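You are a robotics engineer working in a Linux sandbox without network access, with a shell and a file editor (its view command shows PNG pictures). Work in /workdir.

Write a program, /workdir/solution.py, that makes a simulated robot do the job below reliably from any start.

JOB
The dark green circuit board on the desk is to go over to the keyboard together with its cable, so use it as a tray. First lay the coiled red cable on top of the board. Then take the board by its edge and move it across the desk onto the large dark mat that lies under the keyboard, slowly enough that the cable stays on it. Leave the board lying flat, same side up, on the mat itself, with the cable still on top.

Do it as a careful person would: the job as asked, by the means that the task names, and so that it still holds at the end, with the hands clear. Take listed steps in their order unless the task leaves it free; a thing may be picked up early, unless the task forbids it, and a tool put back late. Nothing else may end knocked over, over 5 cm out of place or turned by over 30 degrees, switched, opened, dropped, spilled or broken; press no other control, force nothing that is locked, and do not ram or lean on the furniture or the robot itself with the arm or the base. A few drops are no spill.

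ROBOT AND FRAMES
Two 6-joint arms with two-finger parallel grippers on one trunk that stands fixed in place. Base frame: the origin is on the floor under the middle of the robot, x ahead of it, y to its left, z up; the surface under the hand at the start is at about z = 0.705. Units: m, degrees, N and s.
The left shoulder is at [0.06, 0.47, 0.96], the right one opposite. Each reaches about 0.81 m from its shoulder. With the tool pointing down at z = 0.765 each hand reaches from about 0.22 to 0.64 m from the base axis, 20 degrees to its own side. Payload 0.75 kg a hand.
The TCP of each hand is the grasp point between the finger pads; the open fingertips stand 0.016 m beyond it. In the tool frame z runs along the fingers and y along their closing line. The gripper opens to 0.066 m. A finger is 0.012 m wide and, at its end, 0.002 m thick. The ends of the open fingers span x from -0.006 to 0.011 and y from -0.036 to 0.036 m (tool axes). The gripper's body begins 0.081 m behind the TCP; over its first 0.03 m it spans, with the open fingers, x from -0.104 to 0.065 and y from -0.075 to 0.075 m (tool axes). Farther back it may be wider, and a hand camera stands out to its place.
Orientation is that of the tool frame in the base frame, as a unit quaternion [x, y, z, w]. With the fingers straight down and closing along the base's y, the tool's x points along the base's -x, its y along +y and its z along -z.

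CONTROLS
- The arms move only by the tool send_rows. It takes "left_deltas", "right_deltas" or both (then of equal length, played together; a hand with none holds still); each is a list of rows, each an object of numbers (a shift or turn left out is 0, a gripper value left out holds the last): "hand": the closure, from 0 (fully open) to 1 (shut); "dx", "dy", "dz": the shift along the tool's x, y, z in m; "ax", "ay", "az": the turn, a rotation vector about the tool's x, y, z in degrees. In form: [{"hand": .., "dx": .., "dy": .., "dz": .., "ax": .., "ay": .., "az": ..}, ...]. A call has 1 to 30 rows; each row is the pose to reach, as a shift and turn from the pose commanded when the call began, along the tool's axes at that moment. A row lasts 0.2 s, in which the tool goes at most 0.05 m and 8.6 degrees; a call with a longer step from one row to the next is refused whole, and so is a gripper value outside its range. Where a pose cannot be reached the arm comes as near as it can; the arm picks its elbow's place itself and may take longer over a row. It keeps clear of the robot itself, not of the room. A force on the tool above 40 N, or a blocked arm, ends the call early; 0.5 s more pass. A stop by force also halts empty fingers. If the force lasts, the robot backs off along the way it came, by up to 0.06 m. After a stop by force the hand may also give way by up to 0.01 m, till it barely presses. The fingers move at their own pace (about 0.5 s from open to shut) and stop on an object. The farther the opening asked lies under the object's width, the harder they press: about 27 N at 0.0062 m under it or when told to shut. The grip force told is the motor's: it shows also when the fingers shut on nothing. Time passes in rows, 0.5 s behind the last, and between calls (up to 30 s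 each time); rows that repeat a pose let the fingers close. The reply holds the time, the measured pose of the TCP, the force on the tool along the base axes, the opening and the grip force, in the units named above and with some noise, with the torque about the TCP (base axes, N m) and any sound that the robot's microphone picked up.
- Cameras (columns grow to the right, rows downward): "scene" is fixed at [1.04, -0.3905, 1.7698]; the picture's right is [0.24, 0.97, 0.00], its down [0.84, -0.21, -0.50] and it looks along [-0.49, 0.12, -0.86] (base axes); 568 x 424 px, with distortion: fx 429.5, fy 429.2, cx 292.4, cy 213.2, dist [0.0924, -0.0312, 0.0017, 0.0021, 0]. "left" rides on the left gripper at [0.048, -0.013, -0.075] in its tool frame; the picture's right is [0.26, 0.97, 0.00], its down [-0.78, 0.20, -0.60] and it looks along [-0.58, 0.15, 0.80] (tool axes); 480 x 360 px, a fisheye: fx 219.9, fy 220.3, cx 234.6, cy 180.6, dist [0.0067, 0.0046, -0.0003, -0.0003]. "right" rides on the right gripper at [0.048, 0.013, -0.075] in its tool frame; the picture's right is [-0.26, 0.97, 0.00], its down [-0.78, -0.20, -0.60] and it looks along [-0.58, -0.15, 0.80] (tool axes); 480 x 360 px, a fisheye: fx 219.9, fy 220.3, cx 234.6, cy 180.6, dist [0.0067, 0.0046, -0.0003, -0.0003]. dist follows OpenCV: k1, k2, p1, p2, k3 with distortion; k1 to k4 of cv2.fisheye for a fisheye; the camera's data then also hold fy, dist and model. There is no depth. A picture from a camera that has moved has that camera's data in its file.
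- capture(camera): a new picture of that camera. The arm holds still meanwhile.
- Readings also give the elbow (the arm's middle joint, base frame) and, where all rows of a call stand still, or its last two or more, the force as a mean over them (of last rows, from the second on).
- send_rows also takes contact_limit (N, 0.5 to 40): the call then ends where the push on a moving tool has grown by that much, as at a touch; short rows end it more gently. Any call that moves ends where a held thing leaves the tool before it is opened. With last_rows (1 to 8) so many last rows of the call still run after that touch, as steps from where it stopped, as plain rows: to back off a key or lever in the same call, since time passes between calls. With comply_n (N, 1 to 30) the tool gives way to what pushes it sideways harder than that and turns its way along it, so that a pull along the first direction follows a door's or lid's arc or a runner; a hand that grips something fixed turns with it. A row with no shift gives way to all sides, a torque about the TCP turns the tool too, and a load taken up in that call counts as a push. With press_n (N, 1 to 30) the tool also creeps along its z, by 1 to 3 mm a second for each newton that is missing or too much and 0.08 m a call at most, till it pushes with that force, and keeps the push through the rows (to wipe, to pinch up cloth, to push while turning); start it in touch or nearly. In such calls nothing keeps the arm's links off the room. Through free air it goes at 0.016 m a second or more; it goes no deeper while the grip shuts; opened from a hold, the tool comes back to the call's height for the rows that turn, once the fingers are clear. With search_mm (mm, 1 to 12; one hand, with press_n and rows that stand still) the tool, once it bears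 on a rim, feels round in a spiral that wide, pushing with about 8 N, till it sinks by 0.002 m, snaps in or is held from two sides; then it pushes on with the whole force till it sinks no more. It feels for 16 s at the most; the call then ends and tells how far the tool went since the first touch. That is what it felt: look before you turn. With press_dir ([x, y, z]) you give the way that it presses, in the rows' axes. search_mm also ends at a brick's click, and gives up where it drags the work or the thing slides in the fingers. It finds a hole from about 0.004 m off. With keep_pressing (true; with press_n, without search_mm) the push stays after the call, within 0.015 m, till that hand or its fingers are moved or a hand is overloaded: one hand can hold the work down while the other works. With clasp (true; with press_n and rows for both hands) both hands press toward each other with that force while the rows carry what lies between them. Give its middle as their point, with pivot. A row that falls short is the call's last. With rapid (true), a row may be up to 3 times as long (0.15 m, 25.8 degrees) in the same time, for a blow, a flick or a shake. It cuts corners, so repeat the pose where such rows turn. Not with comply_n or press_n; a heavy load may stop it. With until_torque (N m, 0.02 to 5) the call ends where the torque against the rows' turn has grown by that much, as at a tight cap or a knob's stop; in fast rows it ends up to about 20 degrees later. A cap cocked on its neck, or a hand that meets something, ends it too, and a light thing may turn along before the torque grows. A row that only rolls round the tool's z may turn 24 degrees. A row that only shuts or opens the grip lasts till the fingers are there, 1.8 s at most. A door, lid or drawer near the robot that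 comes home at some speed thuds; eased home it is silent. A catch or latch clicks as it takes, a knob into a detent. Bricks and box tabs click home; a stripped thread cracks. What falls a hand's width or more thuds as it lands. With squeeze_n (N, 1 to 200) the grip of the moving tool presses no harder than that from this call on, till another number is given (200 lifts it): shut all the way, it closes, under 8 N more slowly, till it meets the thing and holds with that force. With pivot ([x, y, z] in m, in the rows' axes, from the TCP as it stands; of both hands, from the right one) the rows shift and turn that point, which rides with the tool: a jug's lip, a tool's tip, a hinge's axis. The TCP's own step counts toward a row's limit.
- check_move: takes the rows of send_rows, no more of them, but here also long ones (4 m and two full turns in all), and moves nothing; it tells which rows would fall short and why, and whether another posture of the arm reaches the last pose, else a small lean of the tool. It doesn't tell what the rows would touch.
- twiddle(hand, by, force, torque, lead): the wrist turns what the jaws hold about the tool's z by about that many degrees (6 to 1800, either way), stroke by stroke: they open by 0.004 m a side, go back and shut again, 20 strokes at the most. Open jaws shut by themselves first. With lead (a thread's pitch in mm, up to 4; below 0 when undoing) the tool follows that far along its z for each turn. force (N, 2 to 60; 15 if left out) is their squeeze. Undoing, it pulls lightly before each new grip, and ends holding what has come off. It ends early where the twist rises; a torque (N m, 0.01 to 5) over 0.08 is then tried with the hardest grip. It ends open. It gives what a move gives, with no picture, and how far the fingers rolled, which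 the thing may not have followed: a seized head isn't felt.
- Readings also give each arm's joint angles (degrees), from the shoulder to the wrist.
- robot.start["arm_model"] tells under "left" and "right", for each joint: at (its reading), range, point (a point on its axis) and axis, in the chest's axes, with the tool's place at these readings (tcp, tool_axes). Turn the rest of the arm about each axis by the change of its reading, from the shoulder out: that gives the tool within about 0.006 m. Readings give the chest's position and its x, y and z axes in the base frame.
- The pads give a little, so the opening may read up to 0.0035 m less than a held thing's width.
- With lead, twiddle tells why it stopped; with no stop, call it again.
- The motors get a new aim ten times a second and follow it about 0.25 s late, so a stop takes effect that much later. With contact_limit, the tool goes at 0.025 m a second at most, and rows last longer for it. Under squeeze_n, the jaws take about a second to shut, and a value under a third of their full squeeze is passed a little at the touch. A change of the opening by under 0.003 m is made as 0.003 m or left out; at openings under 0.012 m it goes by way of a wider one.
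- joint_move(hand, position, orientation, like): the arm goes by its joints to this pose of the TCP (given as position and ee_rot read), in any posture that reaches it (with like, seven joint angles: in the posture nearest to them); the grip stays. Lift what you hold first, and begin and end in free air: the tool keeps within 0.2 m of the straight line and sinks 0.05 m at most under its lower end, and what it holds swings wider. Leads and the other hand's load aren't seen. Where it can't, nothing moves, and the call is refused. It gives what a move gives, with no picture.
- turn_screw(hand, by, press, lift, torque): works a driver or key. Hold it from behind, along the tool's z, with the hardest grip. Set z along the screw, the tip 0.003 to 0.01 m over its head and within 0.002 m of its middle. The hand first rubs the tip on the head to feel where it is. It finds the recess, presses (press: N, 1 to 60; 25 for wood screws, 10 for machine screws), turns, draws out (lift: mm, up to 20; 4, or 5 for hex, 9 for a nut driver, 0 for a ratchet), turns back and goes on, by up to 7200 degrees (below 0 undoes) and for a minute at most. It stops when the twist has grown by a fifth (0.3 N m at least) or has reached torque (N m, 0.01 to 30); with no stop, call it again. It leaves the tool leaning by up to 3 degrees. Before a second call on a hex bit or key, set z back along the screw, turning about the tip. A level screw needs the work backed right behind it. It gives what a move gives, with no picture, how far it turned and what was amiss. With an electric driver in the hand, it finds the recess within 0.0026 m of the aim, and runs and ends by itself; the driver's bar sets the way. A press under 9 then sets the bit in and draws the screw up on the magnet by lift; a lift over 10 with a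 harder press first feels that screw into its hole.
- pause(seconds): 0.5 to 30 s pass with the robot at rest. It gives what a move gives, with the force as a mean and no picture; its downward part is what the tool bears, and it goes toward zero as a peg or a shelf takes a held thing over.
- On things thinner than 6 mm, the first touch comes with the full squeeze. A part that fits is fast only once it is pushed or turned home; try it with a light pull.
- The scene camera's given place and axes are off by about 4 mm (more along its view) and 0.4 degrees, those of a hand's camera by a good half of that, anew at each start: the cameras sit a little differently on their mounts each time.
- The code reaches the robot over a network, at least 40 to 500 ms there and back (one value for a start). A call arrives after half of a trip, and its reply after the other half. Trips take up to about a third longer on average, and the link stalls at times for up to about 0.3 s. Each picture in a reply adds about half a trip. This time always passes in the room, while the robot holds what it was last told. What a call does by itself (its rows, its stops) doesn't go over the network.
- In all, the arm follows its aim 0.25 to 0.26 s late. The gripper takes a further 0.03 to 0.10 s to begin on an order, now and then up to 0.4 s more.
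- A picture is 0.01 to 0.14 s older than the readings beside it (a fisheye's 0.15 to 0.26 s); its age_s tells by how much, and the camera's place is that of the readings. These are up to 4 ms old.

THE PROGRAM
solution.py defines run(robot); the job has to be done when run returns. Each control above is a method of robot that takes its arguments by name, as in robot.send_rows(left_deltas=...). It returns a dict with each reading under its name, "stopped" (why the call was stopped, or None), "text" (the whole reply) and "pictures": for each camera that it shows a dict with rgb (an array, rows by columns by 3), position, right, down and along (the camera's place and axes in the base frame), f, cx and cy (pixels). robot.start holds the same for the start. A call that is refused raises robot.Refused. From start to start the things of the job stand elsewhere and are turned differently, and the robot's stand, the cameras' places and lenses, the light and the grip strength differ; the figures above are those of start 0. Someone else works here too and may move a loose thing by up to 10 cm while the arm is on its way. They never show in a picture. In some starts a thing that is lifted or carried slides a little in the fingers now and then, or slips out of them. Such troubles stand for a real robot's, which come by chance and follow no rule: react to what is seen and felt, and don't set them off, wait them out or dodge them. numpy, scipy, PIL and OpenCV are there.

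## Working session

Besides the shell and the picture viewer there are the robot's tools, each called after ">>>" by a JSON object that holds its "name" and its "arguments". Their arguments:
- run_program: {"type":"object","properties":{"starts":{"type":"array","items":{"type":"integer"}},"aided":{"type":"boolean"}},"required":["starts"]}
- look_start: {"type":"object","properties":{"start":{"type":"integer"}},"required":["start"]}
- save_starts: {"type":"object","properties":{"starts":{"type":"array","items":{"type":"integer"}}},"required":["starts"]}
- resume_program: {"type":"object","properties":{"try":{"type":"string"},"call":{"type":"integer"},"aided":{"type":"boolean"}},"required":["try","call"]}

Start 0 reads:
time: 0.0
left_position: [0.4059, 0.2104, 0.996]
left_ee_rot: [0.001, 1.0, 0.004, -0.003]
left_ft_force: [-0.5, -0.5, 0.0]
left_moment: [0.01, 0.06, 0.01]
left_finger_gap: 0.066
left_finger_force: 0.1
left_joint angles: [36.9, 15.4, 0.0, 81.9, -0.1, 83.4, 36.8]
left_elbow: [0.1691, 0.388, 1.234]
right_position: [0.3375, -0.1057, 1.0065]
right_ee_rot: [0.0, 1.0, -0.005, -0.004]
right_ft_force: [0.8, 0.2, 0.2]
right_moment: [-0.01, -0.01, 0.03]
right_finger_gap: 0.066
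right_finger_force: 0.0
right_joint angles: [52.7, 20.5, 0.0, 72.1, 0.0, 88.1, 52.6]
right_elbow: [0.1569, -0.342, 1.2198]
chest position: [-0.0001, -0.0001, 0.9601]
chest axes: [[1.0, -0.0002, 0.0], [0.0002, 1.0, 0.0], [0.0, 0.0, 1.0]]
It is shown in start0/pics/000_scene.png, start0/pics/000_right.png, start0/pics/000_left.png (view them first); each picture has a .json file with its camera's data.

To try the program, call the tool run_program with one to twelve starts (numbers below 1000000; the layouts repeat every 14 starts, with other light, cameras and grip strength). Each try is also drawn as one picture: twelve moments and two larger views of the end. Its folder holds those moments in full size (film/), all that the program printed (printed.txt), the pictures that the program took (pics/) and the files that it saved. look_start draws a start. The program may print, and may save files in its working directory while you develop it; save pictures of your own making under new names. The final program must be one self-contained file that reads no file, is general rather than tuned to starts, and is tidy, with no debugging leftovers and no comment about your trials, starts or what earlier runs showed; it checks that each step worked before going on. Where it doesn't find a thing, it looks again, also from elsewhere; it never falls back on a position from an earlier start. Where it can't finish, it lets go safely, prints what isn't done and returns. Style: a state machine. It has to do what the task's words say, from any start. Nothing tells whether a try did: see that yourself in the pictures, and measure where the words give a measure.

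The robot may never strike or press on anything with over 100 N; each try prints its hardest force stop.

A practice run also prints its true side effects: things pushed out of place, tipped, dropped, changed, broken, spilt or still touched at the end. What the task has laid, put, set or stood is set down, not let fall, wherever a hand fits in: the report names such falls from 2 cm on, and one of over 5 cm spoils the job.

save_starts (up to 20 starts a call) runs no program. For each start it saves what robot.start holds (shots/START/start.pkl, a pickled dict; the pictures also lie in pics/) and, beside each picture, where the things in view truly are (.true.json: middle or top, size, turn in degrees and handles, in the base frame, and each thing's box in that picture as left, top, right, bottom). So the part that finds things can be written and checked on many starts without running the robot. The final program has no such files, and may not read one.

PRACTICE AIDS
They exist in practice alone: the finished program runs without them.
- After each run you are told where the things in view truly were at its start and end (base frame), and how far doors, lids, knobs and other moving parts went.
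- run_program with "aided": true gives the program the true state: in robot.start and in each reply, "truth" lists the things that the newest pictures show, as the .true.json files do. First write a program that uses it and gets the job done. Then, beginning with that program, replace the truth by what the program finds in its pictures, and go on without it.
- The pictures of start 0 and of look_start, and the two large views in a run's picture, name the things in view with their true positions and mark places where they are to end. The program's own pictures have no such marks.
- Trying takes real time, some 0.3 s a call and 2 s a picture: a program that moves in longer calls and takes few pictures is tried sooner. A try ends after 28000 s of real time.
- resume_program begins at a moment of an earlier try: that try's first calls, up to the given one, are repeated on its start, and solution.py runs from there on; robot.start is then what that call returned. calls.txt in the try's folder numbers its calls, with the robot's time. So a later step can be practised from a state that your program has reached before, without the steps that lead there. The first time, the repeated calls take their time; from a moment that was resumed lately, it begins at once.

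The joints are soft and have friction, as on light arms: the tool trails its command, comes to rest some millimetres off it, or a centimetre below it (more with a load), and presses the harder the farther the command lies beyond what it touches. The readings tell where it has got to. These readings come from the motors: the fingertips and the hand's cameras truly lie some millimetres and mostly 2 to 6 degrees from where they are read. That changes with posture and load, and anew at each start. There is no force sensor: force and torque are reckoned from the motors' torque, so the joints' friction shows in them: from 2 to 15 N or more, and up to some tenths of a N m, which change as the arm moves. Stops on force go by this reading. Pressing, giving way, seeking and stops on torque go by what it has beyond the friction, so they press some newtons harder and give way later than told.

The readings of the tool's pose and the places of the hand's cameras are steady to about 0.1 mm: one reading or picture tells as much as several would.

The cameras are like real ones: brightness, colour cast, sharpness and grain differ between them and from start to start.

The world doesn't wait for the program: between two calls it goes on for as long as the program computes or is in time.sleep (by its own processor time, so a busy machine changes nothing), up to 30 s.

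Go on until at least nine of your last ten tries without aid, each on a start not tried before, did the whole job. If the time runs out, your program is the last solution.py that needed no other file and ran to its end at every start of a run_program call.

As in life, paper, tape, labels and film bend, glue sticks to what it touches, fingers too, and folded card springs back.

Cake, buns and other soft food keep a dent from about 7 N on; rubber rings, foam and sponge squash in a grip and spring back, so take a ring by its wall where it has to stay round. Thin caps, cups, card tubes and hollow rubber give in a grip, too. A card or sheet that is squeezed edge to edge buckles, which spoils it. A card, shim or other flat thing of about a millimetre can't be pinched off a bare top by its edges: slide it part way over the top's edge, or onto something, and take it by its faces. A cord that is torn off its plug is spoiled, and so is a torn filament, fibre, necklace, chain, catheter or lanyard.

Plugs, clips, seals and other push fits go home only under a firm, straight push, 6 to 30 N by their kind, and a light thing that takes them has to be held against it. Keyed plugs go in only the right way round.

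```bash
cd /workdir; ls -laR . | head -50; cat start0/pics/*.json; nproc; free -g; python3 -c "import cv2, scipy, numpy; print(cv2.__version__, scipy.__version__, numpy.__version__)"
```

```text
.:
total 16
drwxr-xr-x  4 agent agent 4096 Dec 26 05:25 .
drwxr-xr-x 22 root  root  4096 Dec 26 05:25 ..
drwxr-xr-x  2 agent agent 4096 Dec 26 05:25 pics
drwxr-xr-x  3 agent agent 4096 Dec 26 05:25 start0

./pics:
total 8
drwxr-xr-x 2 agent agent 4096 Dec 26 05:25 .
drwxr-xr-x 4 agent agent 4096 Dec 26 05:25 ..

./start0:
total 12
drwxr-xr-x 3 agent agent 4096 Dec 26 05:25 .
drwxr-xr-x 4 agent agent 4096 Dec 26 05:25 ..
drwxr-xr-x 2 agent agent 4096 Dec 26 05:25 pics

./start0/pics:
total 856
drwxr-xr-x 2 agent agent   4096 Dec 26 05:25 .
drwxr-xr-x 3 agent agent   4096 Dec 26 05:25 ..
-rw-r--r-- 1 agent agent    273 Jan  1  1970 000_left.json
-rw-r--r-- 1 agent agent 254378 Jan  1  1970 000_left.png
-rw-r--r-- 1 agent agent    277 Jan  1  1970 000_right.json
-rw-r--r-- 1 agent agent 252421 Jan  1  1970 000_right.png
-rw-r--r-- 1 agent agent    273 Jan  1  1970 000_scene.json
-rw-r--r-- 1 agent agent 343741 Jan  1  1970 000_scene.png
{"position": [0.3585, 0.1969, 1.0714], "right": [-0.2544, 0.967, 0.0093], "down": [0.7802, 0.1995, 0.593], "along": [0.5715, 0.1581, -0.8052], "f": 219.9, "cx": 234.6, "cy": 180.6, "fy": 220.3, "dist": [0.0067, 0.0046, -0.0003, -0.0003], "model": "fisheye", "age_s": 0.227}{"position": [0.2901, -0.0926, 1.0818], "right": [0.2549, 0.9669, -0.0126], "down": [0.7797, -0.1978, 0.594], "along": [0.5718, -0.1612, -0.8044], "f": 219.9, "cx": 234.6, "cy": 180.6, "fy": 220.3, "dist": [0.0067, 0.0046, -0.0003, -0.0003], "model": "fisheye", "age_s": 0.225}{"position": [1.04, -0.3905, 1.7698], "right": [0.2445, 0.9696, 0.0], "down": [0.8373, -0.2112, -0.5043], "along":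 [-0.489, 0.1233, -0.8635], "f": 429.5, "cx": 292.4, "cy": 213.2, "fy": 429.2, "dist": [0.0924, -0.0312, 0.0017, 0.0021, 0], "model": "radial", "age_s": 0.051}2
               total        used        free      shared  buff/cache   available
Mem:               3           0           3           0           0           3
Swap:              0           0           0
4.12.0 1.16.1 2.3.5
```

View /workdir/start0/pics/000_scene.png

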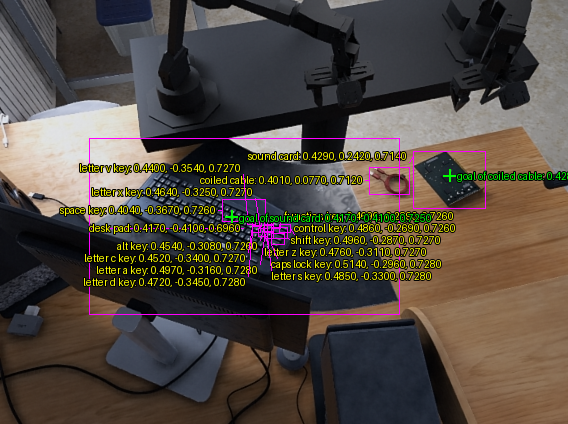

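View /workdir/start0/pics/000_right.png

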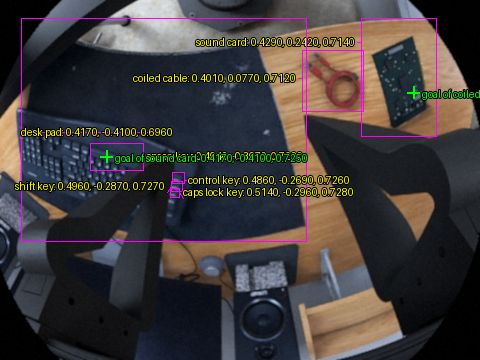

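View /workdir/start0/pics/000_left.png

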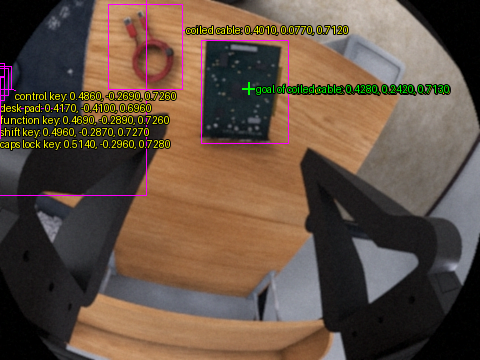

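>>> {"name": "save_starts", "arguments": {"starts": [0,1,2,3,4,5,6,7,8,9,10,11,12,13]}}

```text
shots/0: start.pkl, pics/000_scene.true.json, pics/000_right.true.json, pics/000_left.true.json
shots/1: start.pkl, pics/000_scene.true.json, pics/000_right.true.json, pics/000_left.true.json
shots/2: start.pkl, pics/000_scene.true.json, pics/000_right.true.json, pics/000_left.true.json
shots/3: start.pkl, pics/000_scene.true.json, pics/000_right.true.json, pics/000_left.true.json
shots/4: start.pkl, pics/000_scene.true.json, pics/000_right.true.json, pics/000_left.true.json
shots/5: start.pkl, pics/000_scene.true.json, pics/000_right.true.json, pics/000_left.true.json
shots/6: start.pkl, pics/000_scene.true.json, pics/000_right.true.json, pics/000_left.true.json
shots/7: start.pkl, pics/000_scene.true.json, pics/000_right.true.json, pics/000_left.true.json
shots/8: start.pkl, pics/000_scene.true.json, pics/000_right.true.json, pics/000_left.true.json
shots/9: start.pkl, pics/000_scene.true.json, pics/000_right.true.json, pics/000_left.true.json
shots/10: start.pkl, pics/000_scene.true.json, pics/000_right.true.json, pics/000_left.true.json
shots/11: start.pkl, pics/000_scene.true.json, pics/000_right.true.json, pics/000_left.true.json
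shots/12: start.pkl, pics/000_scene.true.json, pics/000_right.true.json, pics/000_left.true.json
shots/13: start.pkl, pics/000_scene.true.json, pics/000_right.true.json, pics/000_left.true.json
```

```bash
cd /workdir; ls shots/0 shots/0/pics; cat shots/0/pics/000_scene.true.json; python3 -c "
import pickle
s=pickle.load(open('shots/0/start.pkl','rb'))
for k,v in s.items():
    if k=='pictures':
        for c,p in v.items(): print(c,{a:(b if a!='rgb' else b.shape) for a,b in p.items()})
    else: print(k,repr(v))
"
```

```text
shots/0:
pics
start.pkl

shots/0/pics:
000_left.json
000_left.png
000_left.true.json
000_right.json
000_right.png
000_right.true.json
000_scene.json
000_scene.png
000_scene.true.json
{"time_s": 0.0, "things": [{"name": "coiled cable", "centre": [0.401, 0.077, 0.712], "size": [0.112, 0.069, 0.014], "yaw": -142.0, "tilt": 0, "foot_top_z": [0.705, 0.719], "box": [369, 167, 409, 194]}, {"name": "sound card", "centre": [0.429, 0.242, 0.714], "size": [0.124, 0.166, 0.018], "yaw": -76.0, "tilt": 0, "foot_top_z": [0.705, 0.723], "box": [413, 151, 485, 208]}, {"name": "desk pad", "centre": [0.417, -0.41, 0.696], "size": [0.755, 0.669, 0.022], "yaw": -90.0, "tilt": 0, "foot_top_z": [0.685, 0.707], "box": [89, 138, 399, 314]}, {"name": "control key", "centre": [0.486, -0.269, 0.726], "moves": "slides", "axis": [0.04, -0.04, -1.0], "now": -0.0, "shut_open": [0.0, 0.004], "box": [279, 224, 290, 232]}, {"name": "function key", "centre": [0.469, -0.289, 0.726], "moves": "slides", "axis": [0.04, -0.04, -1.0], "now": -0.0, "shut_open": [0.0, 0.004], "box": [271, 220, 280, 228]}, {"name": "alt key", "centre": [0.454, -0.308, 0.726], "moves": "slides", "axis": [0.04, -0.04, -1.0], "now": -0.0, "shut_open": [0.0, 0.004], "box": [264, 216, 273, 225]}, {"name": "shift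 key", "centre": [0.496, -0.287, 0.727], "moves": "slides", "axis": [0.04, -0.04, -1.0], "now": -0.0, "shut_open": [0.0, 0.004], "box": [271, 227, 287, 238]}, {"name": "letter z key", "centre": [0.476, -0.311, 0.727], "moves": "slides", "axis": [0.04, -0.04, -1.0], "now": -0.0, "shut_open": [0.0, 0.004], "box": [264, 224, 273, 232]}, {"name": "letter x key", "centre": [0.464, -0.325, 0.727], "moves": "slides", "axis": [0.04, -0.04, -1.0], "now": -0.0, "shut_open": [0.0, 0.004], "box": [259, 221, 267, 228]}, {"name": "caps lock key", "centre": [0.514, -0.296, 0.728], "moves": "slides", "axis": [0.04, -0.04, -1.0], "now": -0.0, "shut_open": [0.0, 0.004], "box": [271, 233, 284, 244]}, {"name": "letter c key", "centre": [0.452, -0.34, 0.727], "moves": "slides", "axis": [0.04, -0.04, -1.0], "now": -0.0, "shut_open": [0.0, 0.004], "box": [252, 219, 261, 226]}, {"name": "letter a key", "centre": [0.497, -0.316, 0.728], "moves": "slides", "axis": [0.04, -0.04, -1.0], "now": -0.0, "shut_open": [0.0, 0.004], "box": [264, 231, 273, 238]}, {"name": "letter s key", "centre": [0.485, -0.33, 0.728], "moves": "slides", "axis": [0.04, -0.04, -1.0], "now": -0.0, "shut_open": [0.0, 0.004], "box": [258, 228, 267, 236]}, {"name": "letter v key", "centre": [0.44, -0.354, 0.727], "moves": "slides", "axis": [0.04, -0.04, -1.0], "now": -0.0, "shut_open": [0.0, 0.004], "box": [247, 216, 255, 224]}, {"name": "space key", "centre": [0.404, -0.367, 0.726], "moves": "slides", "axis": [0.04, -0.04, -1.0], "now": -0.0, "shut_open": [0.0, 0.004], "box": [222, 199, 265, 221]}, {"name": "letter d key", "centre": [0.472, -0.345, 0.728], "moves": "slides", "axis": [0.04, -0.04, -1.0], "now": -0.0, "shut_open": [0.0, 0.004], "box": [252, 225, 260, 232]}]}stopped None
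text 'time: 0.0\nleft_position: [0.4059, 0.2104, 0.996]\nleft_ee_rot: [0.001, 1.0, 0.004, -0.003]\nleft_ft_force: [-0.5, -0.5, 0.0]\nleft_moment: [0.01, 0.06, 0.01]\nleft_finger_gap: 0.066\nleft_finger_force: 0.1\nleft_joint angles: [36.9, 15.4, 0.0, 81.9, -0.1, 83.4, 36.8]\nleft_elbow: [0.1691, 0.388, 1.234]\nright_position: [0.3375, -0.1057, 1.0065]\nright_ee_rot: [0.0, 1.0, -0.005, -0.004]\nright_ft_force: [0.8, 0.2, 0.2]\nright_moment: [-0.01, -0.01, 0.03]\nright_finger_gap: 0.066\nright_finger_force: 0.0\nright_joint angles: [52.7, 20.5, 0.0, 72.1, 0.0, 88.1, 52.6]\nright_elbow: [0.1569, -0.342, 1.2198]\nchest position: [-0.0001, -0.0001, 0.9601]\nchest axes: [[1.0, -0.0002, 0.0], [0.0002, 1.0, 0.0], [0.0, 0.0, 1.0]]'
time 0.0
left_position [0.4059, 0.2104, 0.996]
left_ee_rot [0.001, 1.0, 0.004, -0.003]
left_ft_force [-0.5, -0.5, 0.0]
left_moment [0.01, 0.06, 0.01]
left_finger_gap 0.066
left_finger_force 0.1
left_joint angles [36.9, 15.4, 0.0, 81.9, -0.1, 83.4, 36.8]
left_elbow [0.1691, 0.388, 1.234]
right_position [0.3375, -0.1057, 1.0065]
right_ee_rot [0.0, 1.0, -0.005, -0.004]
right_ft_force [0.8, 0.2, 0.2]
right_moment [-0.01, -0.01, 0.03]
right_finger_gap 0.066
right_finger_force 0.0
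right_joint angles [52.7, 20.5, 0.0, 72.1, 0.0, 88.1, 52.6]
right_elbow [0.1569, -0.342, 1.2198]
chest position [-0.0001, -0.0001, 0.9601]
chest axes [[1.0, -0.0002, 0.0], [0.0002, 1.0, 0.0], [0.0, 0.0, 1.0]]
scene {'position': array([ 1.04  , -0.3905,  1.7698]), 'right': array([0.2445, 0.9696, 0.    ]), 'down': array([ 0.8373, -0.2112, -0.5043]), 'along': array([-0.489 ,  0.1233, -0.8635]), 'f': 429.5, 'cx': 292.4, 'cy': 213.2, 'fy': 429.2, 'dist': array([ 0.0924, -0.0312,  0.0017,  0.0021,  0.    ]), 'model': 'radial', 'age_s': 0.051, 'rgb': (424, 568, 3)}
right {'position': array([ 0.2901, -0.0926,  1.0818]), 'right': array([ 0.2549,  0.9669, -0.0126]), 'down': array([ 0.7797, -0.1978,  0.594 ]), 'along': array([ 0.5718, -0.1612, -0.8044]), 'f': 219.9, 'cx': 234.6, 'cy': 180.6, 'fy': 220.3, 'dist': array([ 0.0067,  0.0046, -0.0003, -0.0003]), 'model': 'fisheye', 'age_s': 0.225, 'rgb': (360, 480, 3)}
left {'position': array([0.3585, 0.1969, 1.0714]), 'right': array([-0.2544,  0.967 ,  0.0093]), 'down': array([0.7802, 0.1995, 0.593 ]), 'along': array([ 0.5715,  0.1581, -0.8052]), 'f': 219.9, 'cx': 234.6, 'cy': 180.6, 'fy': 220.3, 'dist': array([ 0.0067,  0.0046, -0.0003, -0.0003]), 'model': 'fisheye', 'age_s': 0.227, 'rgb': (360, 480, 3)}
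arm_model {'left': {'at': [36.93, 15.35, 0.0, 81.91, -0.05, 83.4, 36.79], 'range': [[-175.0, 175.0], [-104.0, 70.0], [0.0, 0.0], [2.0, 178.0], [-175.0, 175.0], [-105.0, 126.0], [-175.0, 175.0]], 'point': [[0.06, 0.47, -0.048], [0.06, 0.47, 0.0], [0.06, 0.47, 0.0], [0.1694, 0.3878, 0.2735], [0.328, 0.2686, 0.2483], [0.4073, 0.209, 0.2356], [0.4064, 0.2098, 0.1309]], 'axis': [[0.0, 0.0, -1.0], [0.6008, 0.7994, 0.0], [0.0, 0.0, 0.0], [0.6008, 0.7994, 0.0], [-0.793, 0.596, 0.1264], [0.6009, 0.7993, 0.0009], [0.0086, -0.0077, 0.9999]], 'slides': [False, False, False, False, False, False, False], 'tcp': [0.4056, 0.2105, 0.0359], 'tool_axes': [[-1.0, 0.0017, 0.0078], [0.0018, 1.0, 0.0077], [-0.0078, 0.0077, -0.9999]]}, 'right': {'at': [52.7, 20.5, 0.0, 72.13, -0.01, 88.15, 52.6], 'range': [[-175.0, 175.0], [-104.0, 70.0], [0.0, 0.0], [2.0, 178.0], [-175.0, 175.0], [-105.0, 126.0], [-175.0, 175.0]], 'point': [[0.06, -0.47, -0.0481], [0.06, -0.47, 0.0], [0.06, -0.47, 0.0], [0.1575, -0.3421, 0.2601], [0.2786, -0.1831, 0.251], [0.3391, -0.1037, 0.2464], [0.3382, -0.1048, 0.1416]], 'axis': [[0.0, 0.0, 1.0], [-0.7954, 0.606, 0.0], [0.0, 0.0, 0.0], [-0.7954, 0.606, 0.0], [0.6054, 0.7946, -0.046], [-0.7954, 0.606, -0.0001], [-0.0082, -0.0109, -0.9999]], 'slides': [False, False, False, False, False, False, False], 'tcp': [0.3375, -0.1059, 0.0466], 'tool_axes': [[-1.0, -0.0009, 0.0074], [-0.001, 0.9999, -0.0109], [-0.0074, -0.0109, -0.9999]]}}
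```

```bash
cd /workdir; mkdir -p tmp; cat > tmp/mont.py <<'E'
import pickle, json, numpy as np, cv2
ims={c:[] for c in ['scene','left','right']}
for i in range(14):
    s=pickle.load(open(f'shots/{i}/start.pkl','rb'))
    t=json.load(open(f'shots/{i}/pics/000_scene.true.json'))
    print(i,s['left_position'],s['right_position'],s['pictures']['scene']['position'], s['chest position'])
    for th in t['things']:
        if 'key' not in th['name']: print('    ',{k:v for k,v in th.items() if k!='box'})
    for c in ims:
        im=s['pictures'][c]['rgb'].copy()
        cv2.putText(im,str(i),(5,25),0,0.9,(255,255,0),2)
        ims[c].append(im)
for c in ims:
    L=ims[c]
    print(c,set(x.shape for x in L))
    h=max(x.shape[0] for x in L);w=max(x.shape[1] for x in L)
    L=[np.pad(x,((0,h-x.shape[0]),(0,w-x.shape[1]),(0,0))) for x in L]
    L+= [np.zeros_like(L[0])]*4
    for j in range(3):
        M=np.vstack([np.hstack(L[j*6+r*3:j*6+r*3+3]) for r in range(2)])
        cv2.imwrite(f'tmp/m_{c}{j}.png',M[:,:,::-1])
E
python3 tmp/mont.py
```

```text
0 [0.4059, 0.2104, 0.996] [0.3375, -0.1057, 1.0065] [ 1.04   -0.3905  1.7698] [-0.0001, -0.0001, 0.9601]
     {'name': 'coiled cable', 'centre': [0.401, 0.077, 0.712], 'size': [0.112, 0.069, 0.014], 'yaw': -142.0, 'tilt': 0, 'foot_top_z': [0.705, 0.719]}
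     {'name': 'sound card', 'centre': [0.429, 0.242, 0.714], 'size': [0.124, 0.166, 0.018], 'yaw': -76.0, 'tilt': 0, 'foot_top_z': [0.705, 0.723]}
     {'name': 'desk pad', 'centre': [0.417, -0.41, 0.696], 'size': [0.755, 0.669, 0.022], 'yaw': -90.0, 'tilt': 0, 'foot_top_z': [0.685, 0.707]}
1 [0.3853, 0.1631, 0.9651] [0.3366, -0.1073, 0.9826] [1.0026 0.6424 1.8941] [-0.0001, 0.0002, 0.9599]
     {'name': 'coiled cable', 'centre': [0.42, 0.055, 0.712], 'size': [0.112, 0.069, 0.014], 'yaw': -90.0, 'tilt': 0, 'foot_top_z': [0.705, 0.719]}
     {'name': 'sound card', 'centre': [0.403, 0.235, 0.714], 'size': [0.124, 0.166, 0.018], 'yaw': 135.0, 'tilt': 0, 'foot_top_z': [0.705, 0.723]}
     {'name': 'desk pad', 'centre': [0.417, -0.41, 0.696], 'size': [0.755, 0.669, 0.022], 'yaw': -90.0, 'tilt': 0, 'foot_top_z': [0.685, 0.707]}
2 [0.3788, 0.2651, 0.9263] [0.3511, -0.0389, 0.9553] [0.6901 0.6476 1.6078] [-0.0, 0.0002, 0.9599]
     {'name': 'coiled cable', 'centre': [0.437, 0.118, 0.712], 'size': [0.112, 0.069, 0.014], 'yaw': -67.0, 'tilt': 0, 'foot_top_z': [0.705, 0.719]}
     {'name': 'sound card', 'centre': [0.491, 0.32, 0.714], 'size': [0.124, 0.166, 0.018], 'yaw': -114.0, 'tilt': 0, 'foot_top_z': [0.705, 0.723]}
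     {'name': 'desk pad', 'centre': [0.417, -0.36, 0.696], 'size': [0.755, 0.669, 0.022], 'yaw': -90.0, 'tilt': 0, 'foot_top_z': [0.685, 0.707]}
3 [0.3859, 0.3544, 0.9234] [0.3492, -0.0565, 0.9613] [1.022  0.3102 1.6404] [0.0002, 0.0001, 0.96]
     {'name': 'coiled cable', 'centre': [0.381, 0.166, 0.712], 'size': [0.112, 0.069, 0.014], 'yaw': 11.0, 'tilt': 0, 'foot_top_z': [0.705, 0.719]}
     {'name': 'sound card', 'centre': [0.478, 0.342, 0.714], 'size': [0.124, 0.166, 0.018], 'yaw': 77.0, 'tilt': 0, 'foot_top_z': [0.705, 0.723]}
     {'name': 'desk pad', 'centre': [0.367, -0.31, 0.696], 'size': [0.755, 0.669, 0.022], 'yaw': -90.0, 'tilt': 0, 'foot_top_z': [0.685, 0.707]}
4 [0.3587, 0.2153, 1.006] [0.4023, -0.1126, 0.9474] [ 0.3788 -1.1311  1.5251] [-0.0, -0.0001, 0.9601]
     {'name': 'coiled cable', 'centre': [0.417, 0.083, 0.712], 'size': [0.112, 0.069, 0.014], 'yaw': -18.0, 'tilt': 0, 'foot_top_z': [0.705, 0.719]}
     {'name': 'sound card', 'centre': [0.537, 0.245, 0.714], 'size': [0.124, 0.166, 0.018], 'yaw': 178.0, 'tilt': 0, 'foot_top_z': [0.705, 0.723]}
     {'name': 'desk pad', 'centre': [0.417, -0.41, 0.696], 'size': [0.755, 0.669, 0.022], 'yaw': -90.0, 'tilt': 0, 'foot_top_z': [0.685, 0.707]}
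5 [0.4026, 0.1117, 0.954] [0.4244, -0.228, 0.904] [ 0.8871 -0.9753  1.5944] [0.0001, -0.0, 0.9599]
     {'name': 'coiled cable', 'centre': [0.436, 0.021, 0.712], 'size': [0.112, 0.069, 0.014], 'yaw': 92.0, 'tilt': 0, 'foot_top_z': [0.705, 0.719]}
     {'name': 'sound card', 'centre': [0.595, 0.172, 0.714], 'size': [0.124, 0.166, 0.018], 'yaw': -80.0, 'tilt': 0, 'foot_top_z': [0.705, 0.723]}
     {'name': 'desk pad', 'centre': [0.417, -0.46, 0.696], 'size': [0.755, 0.669, 0.022], 'yaw': -90.0, 'tilt': 0, 'foot_top_z': [0.685, 0.707]}
6 [0.387, 0.1565, 0.9181] [0.3812, -0.1717, 0.9697] [ 1.0475 -0.5599  1.7125] [-0.0001, 0.0, 0.96]
     {'name': 'coiled cable', 'centre': [0.434, 0.062, 0.712], 'size': [0.112, 0.069, 0.014], 'yaw': -54.0, 'tilt': 0, 'foot_top_z': [0.705, 0.719]}
     {'name': 'sound card', 'centre': [0.61, 0.217, 0.714], 'size': [0.124, 0.166, 0.018], 'yaw': 5.0, 'tilt': 0, 'foot_top_z': [0.705, 0.723]}
     {'name': 'desk pad', 'centre': [0.417, -0.41, 0.696], 'size': [0.755, 0.669, 0.022], 'yaw': -90.0, 'tilt': 0, 'foot_top_z': [0.685, 0.707]}
7 [0.4163, 0.309, 1.0081] [0.4074, -0.0911, 0.9113] [1.0471 0.0775 1.7576] [-0.0, 0.0001, 0.96]
     {'name': 'coiled cable', 'centre': [0.408, 0.114, 0.712], 'size': [0.112, 0.069, 0.014], 'yaw': -51.0, 'tilt': 0, 'foot_top_z': [0.705, 0.719]}
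     {'name': 'sound card', 'centre': [0.491, 0.321, 0.714], 'size': [0.124, 0.166, 0.018], 'yaw': -103.0, 'tilt': 0, 'foot_top_z': [0.705, 0.723]}
     {'name': 'desk pad', 'centre': [0.417, -0.36, 0.696], 'size': [0.755, 0.669, 0.022], 'yaw': -90.0, 'tilt': 0, 'foot_top_z': [0.685, 0.707]}
8 [0.4999, 0.3185, 0.924] [0.3985, -0.1266, 0.9504] [ 0.6833 -1.0892  1.5227] [0.0001, 0.0001, 0.96]
     {'name': 'coiled cable', 'centre': [0.45, 0.073, 0.712], 'size': [0.112, 0.069, 0.014], 'yaw': -7.0, 'tilt': 0, 'foot_top_z': [0.705, 0.719]}
     {'name': 'sound card', 'centre': [0.471, 0.23, 0.714], 'size': [0.124, 0.166, 0.018], 'yaw': -96.0, 'tilt': 0, 'foot_top_z': [0.705, 0.723]}
     {'name': 'desk pad', 'centre': [0.417, -0.41, 0.696], 'size': [0.755, 0.669, 0.022], 'yaw': -90.0, 'tilt': 0, 'foot_top_z': [0.685, 0.707]}
9 [0.3933, 0.1411, 0.9658] [0.3852, -0.1609, 0.9054] [0.8848 0.2514 1.7608] [-0.0, -0.0001, 0.96]
     {'name': 'coiled cable', 'centre': [0.437, 0.014, 0.712], 'size': [0.112, 0.069, 0.014], 'yaw': -102.0, 'tilt': 0, 'foot_top_z': [0.705, 0.719]}
     {'name': 'sound card', 'centre': [0.413, 0.219, 0.714], 'size': [0.124, 0.166, 0.018], 'yaw': 155.0, 'tilt': 0, 'foot_top_z': [0.705, 0.723]}
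     {'name': 'desk pad', 'centre': [0.417, -0.46, 0.696], 'size': [0.755, 0.669, 0.022], 'yaw': -90.0, 'tilt': 0, 'foot_top_z': [0.685, 0.707]}
10 [0.3719, 0.1911, 0.9777] [0.3386, -0.1009, 0.9751] [ 1.0907 -0.5297  1.703 ] [0.0001, 0.0001, 0.96]
     {'name': 'coiled cable', 'centre': [0.409, 0.075, 0.712], 'size': [0.112, 0.069, 0.014], 'yaw': 84.0, 'tilt': 0, 'foot_top_z': [0.705, 0.719]}
     {'name': 'sound card', 'centre': [0.476, 0.254, 0.714], 'size': [0.124, 0.166, 0.018], 'yaw': -68.0, 'tilt': 0, 'foot_top_z': [0.705, 0.723]}
     {'name': 'desk pad', 'centre': [0.417, -0.41, 0.696], 'size': [0.755, 0.669, 0.022], 'yaw': -90.0, 'tilt': 0, 'foot_top_z': [0.685, 0.707]}
11 [0.4636, 0.2825, 0.9774] [0.4037, -0.1071, 0.9594] [ 0.7971 -0.9154  1.6648] [0.0001, 0.0, 0.9599]
     {'name': 'coiled cable', 'centre': [0.525, 0.135, 0.712], 'size': [0.112, 0.069, 0.014], 'yaw': -12.0, 'tilt': 0, 'foot_top_z': [0.705, 0.719]}
     {'name': 'sound card', 'centre': [0.468, 0.312, 0.714], 'size': [0.124, 0.166, 0.018], 'yaw': 11.0, 'tilt': 0, 'foot_top_z': [0.705, 0.723]}
     {'name': 'desk pad', 'centre': [0.517, -0.36, 0.696], 'size': [0.755, 0.669, 0.022], 'yaw': -90.0, 'tilt': 0, 'foot_top_z': [0.685, 0.707]}
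12 [0.3618, 0.2102, 0.979] [0.3808, -0.1726, 0.9979] [0.834  0.6049 1.4777] [0.0002, -0.0001, 0.9599]
     {'name': 'coiled cable', 'centre': [0.402, 0.047, 0.712], 'size': [0.112, 0.069, 0.014], 'yaw': 117.0, 'tilt': 0, 'foot_top_z': [0.705, 0.719]}
     {'name': 'sound card', 'centre': [0.385, 0.252, 0.714], 'size': [0.124, 0.166, 0.018], 'yaw': -81.0, 'tilt': 0, 'foot_top_z': [0.705, 0.723]}
     {'name': 'desk pad', 'centre': [0.417, -0.46, 0.696], 'size': [0.755, 0.669, 0.022], 'yaw': -90.0, 'tilt': 0, 'foot_top_z': [0.685, 0.707]}
13 [0.3967, 0.2354, 0.9519] [0.4, -0.1197, 0.9566] [0.9098 0.6152 1.4941] [0.0001, -0.0001, 0.9601]
     {'name': 'coiled cable', 'centre': [0.448, 0.088, 0.712], 'size': [0.112, 0.069, 0.014], 'yaw': 6.0, 'tilt': 0, 'foot_top_z': [0.705, 0.719]}
     {'name': 'sound card', 'centre': [0.423, 0.299, 0.714], 'size': [0.124, 0.166, 0.018], 'yaw': -66.0, 'tilt': 0, 'foot_top_z': [0.705, 0.723]}
     {'name': 'desk pad', 'centre': [0.417, -0.41, 0.696], 'size': [0.755, 0.669, 0.022], 'yaw': -90.0, 'tilt': 0, 'foot_top_z': [0.685, 0.707]}
scene {(424, 568, 3)}
left {(360, 480, 3)}
right {(360, 480, 3)}
```

View /workdir/tmp/m_scene0.png

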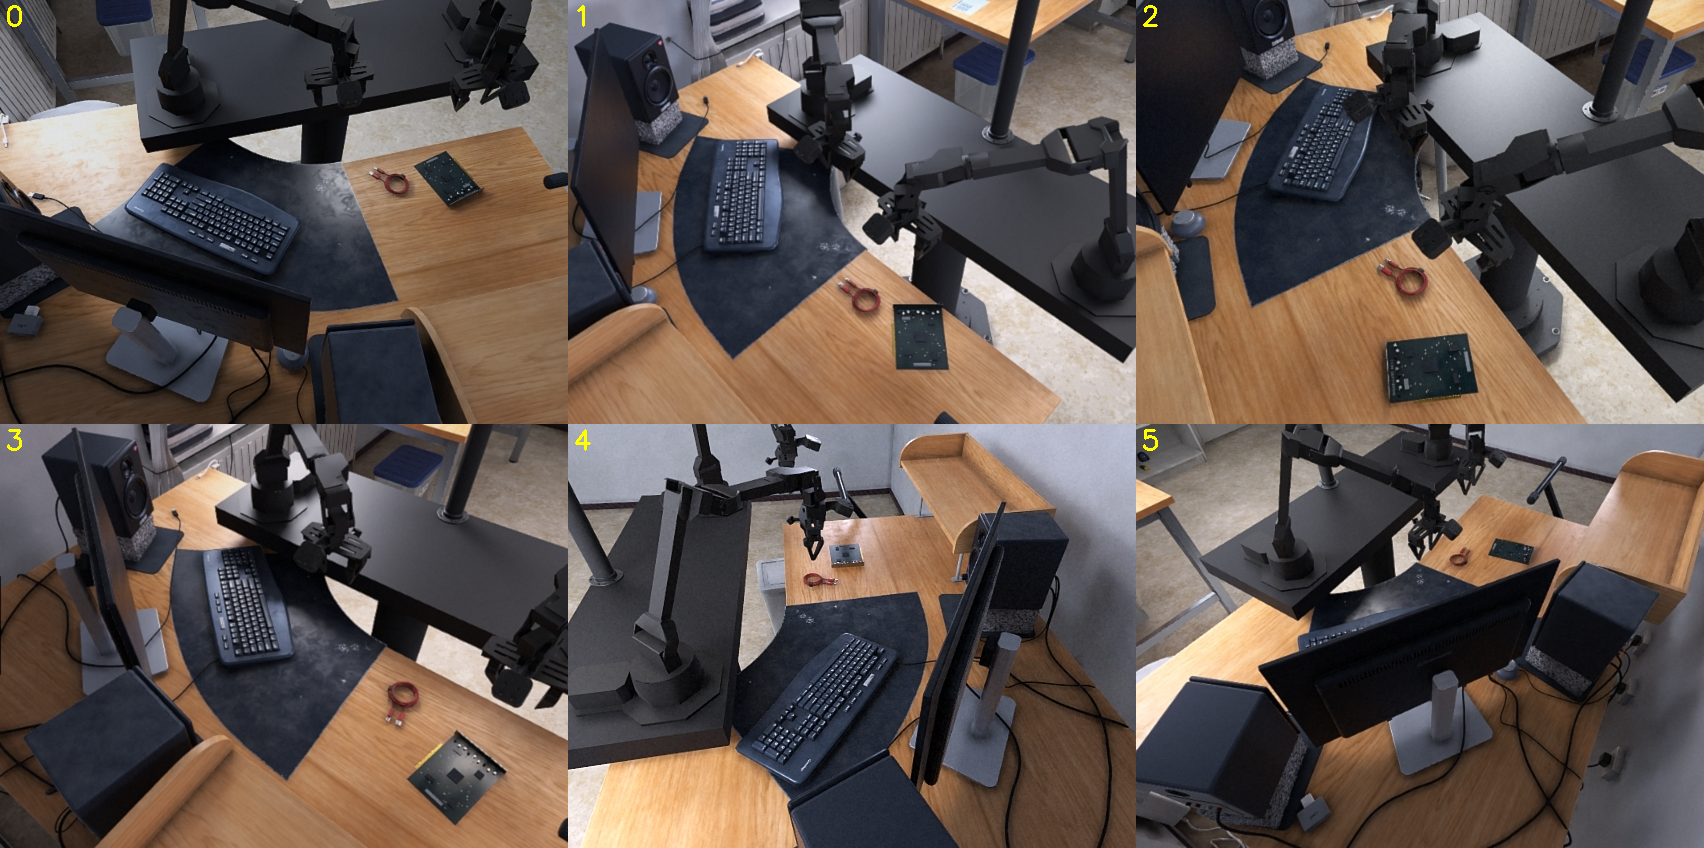

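View /workdir/tmp/m_scene1.png

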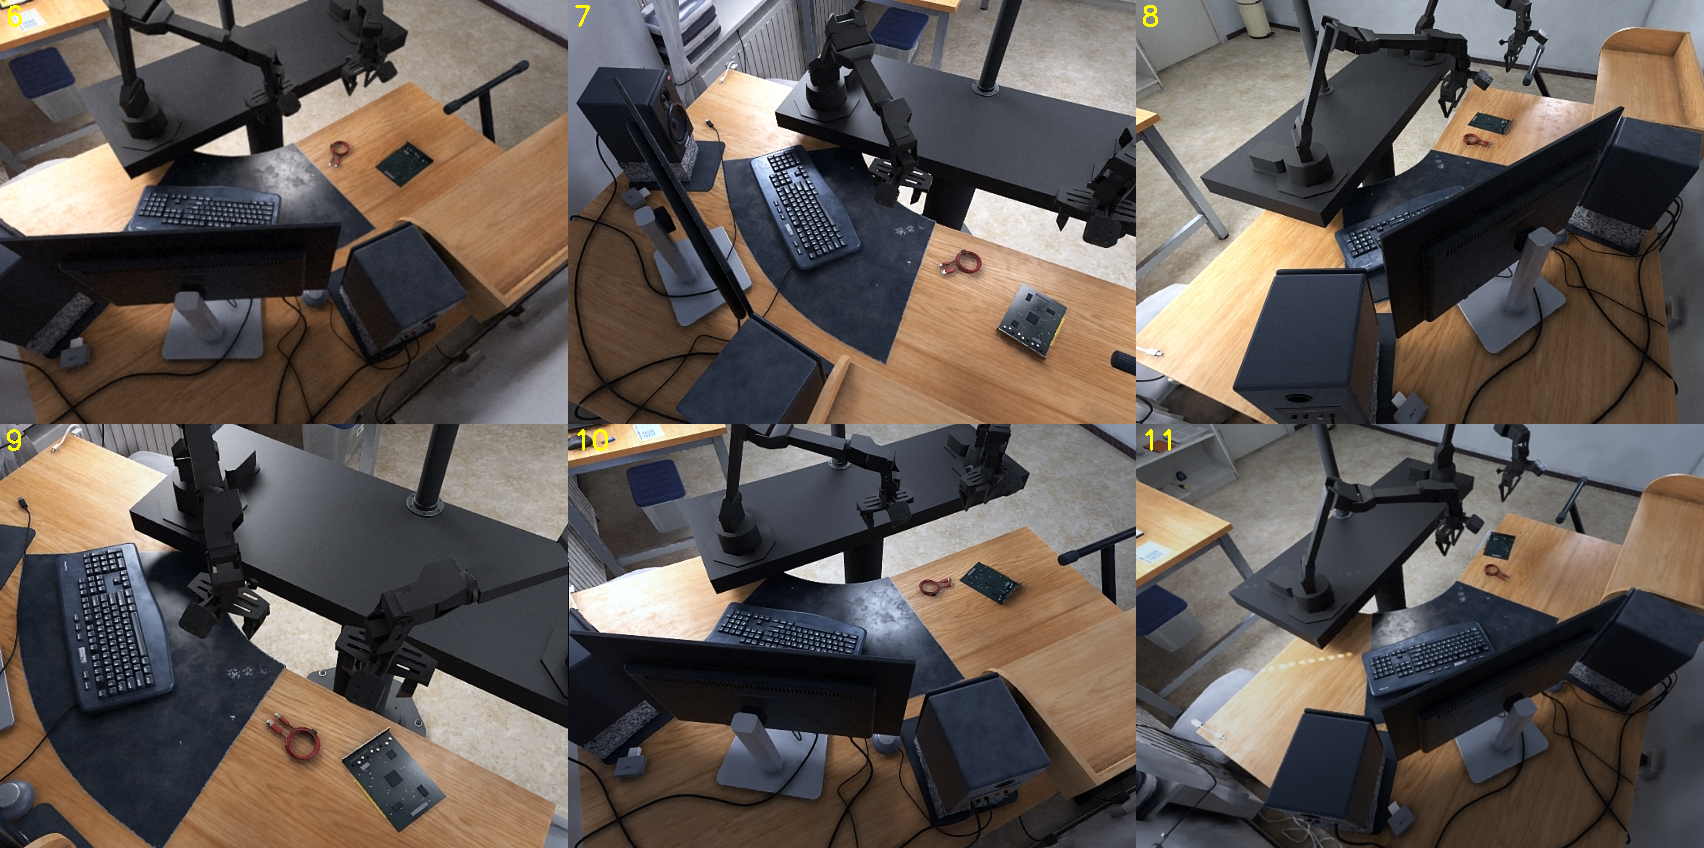

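View /workdir/tmp/m_left0.png

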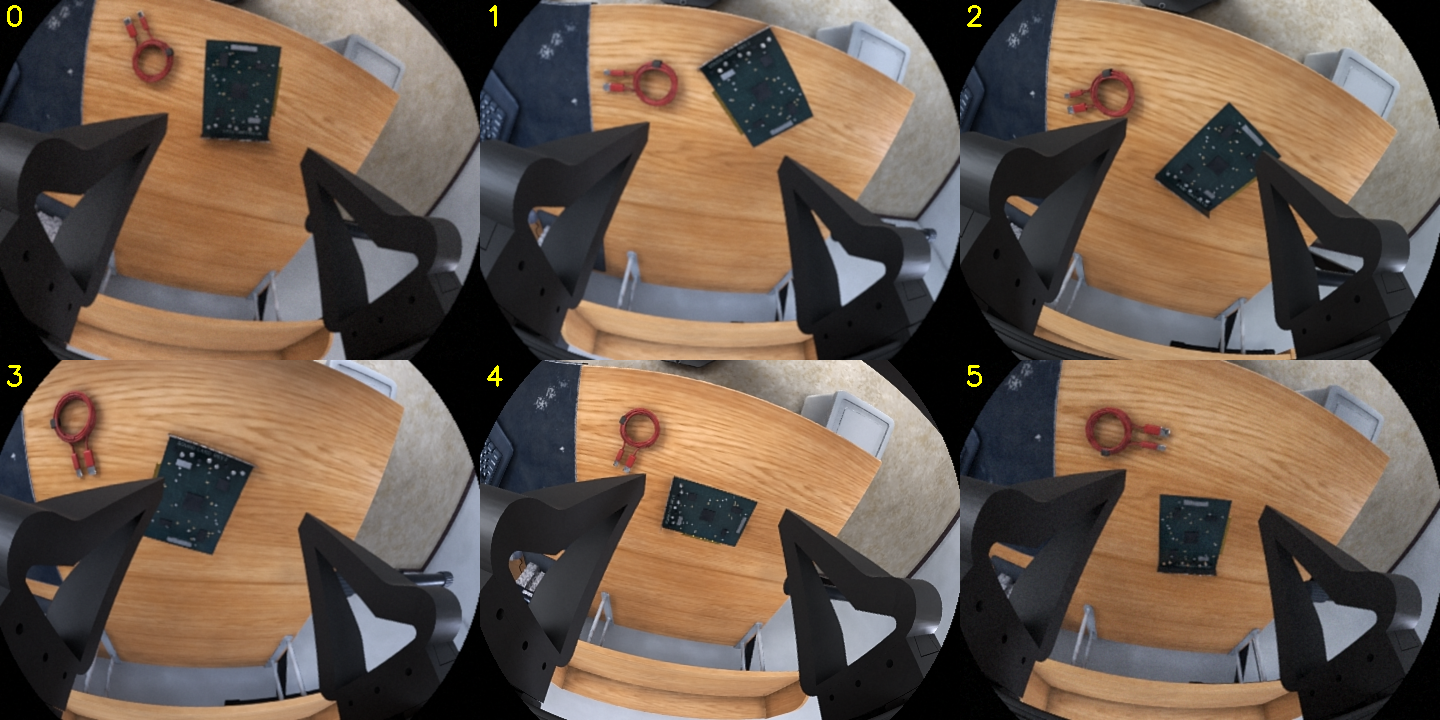

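View /workdir/tmp/m_right0.png

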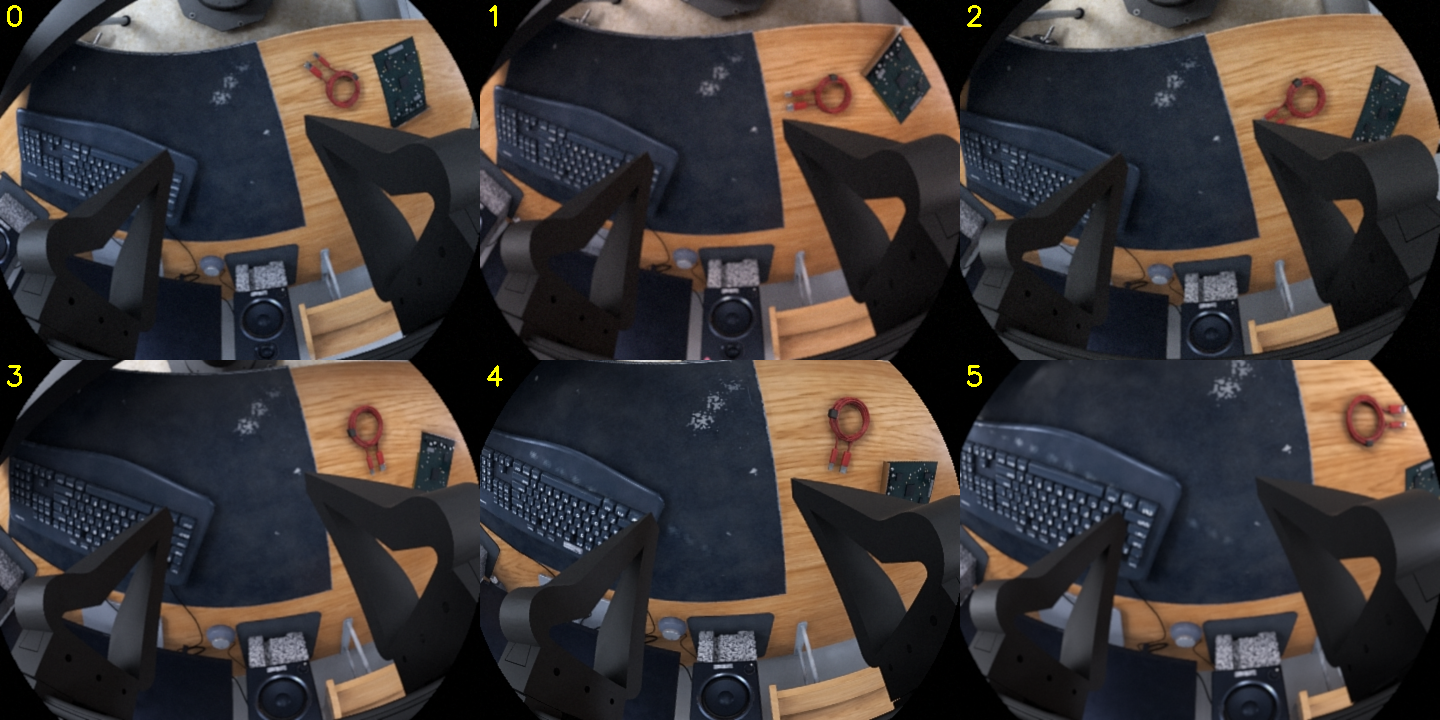

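```bash
cd /workdir; cat > tmp/zoom.py <<'E'
import pickle, json, numpy as np, cv2
L=[]
for i,c in [(2,'scene'),(3,'scene'),(9,'scene'),(12,'scene'),(13,'scene'),(1,'left'),(3,'left'),(8,'left'),(4,'right'),(4,'scene'),(12,'left'),(13,'left')]:
    s=pickle.load(open(f'shots/{i}/start.pkl','rb'))
    t=json.load(open(f'shots/{i}/pics/000_{c}.true.json'))
    b=[th['box'] for th in t['things'] if th['name']=='sound card'][0]
    cx,cy=(b[0]+b[2])//2,(b[1]+b[3])//2
    im=np.pad(s['pictures'][c]['rgb'],((70,70),(70,70),(0,0)))
    im=im[cy:cy+140,cx:cx+140]
    im=(255*(im/255.)**0.7).astype(np.uint8)
    L.append(cv2.resize(im,None,fx=3,fy=3,interpolation=cv2.INTER_CUBIC))
M=np.vstack([np.hstack(L[r*4:r*4+4]) for r in range(3)])
cv2.imwrite('tmp/z.png',M[:,:,::-1])
E
python3 tmp/zoom.py
```

```text
(no output)
```

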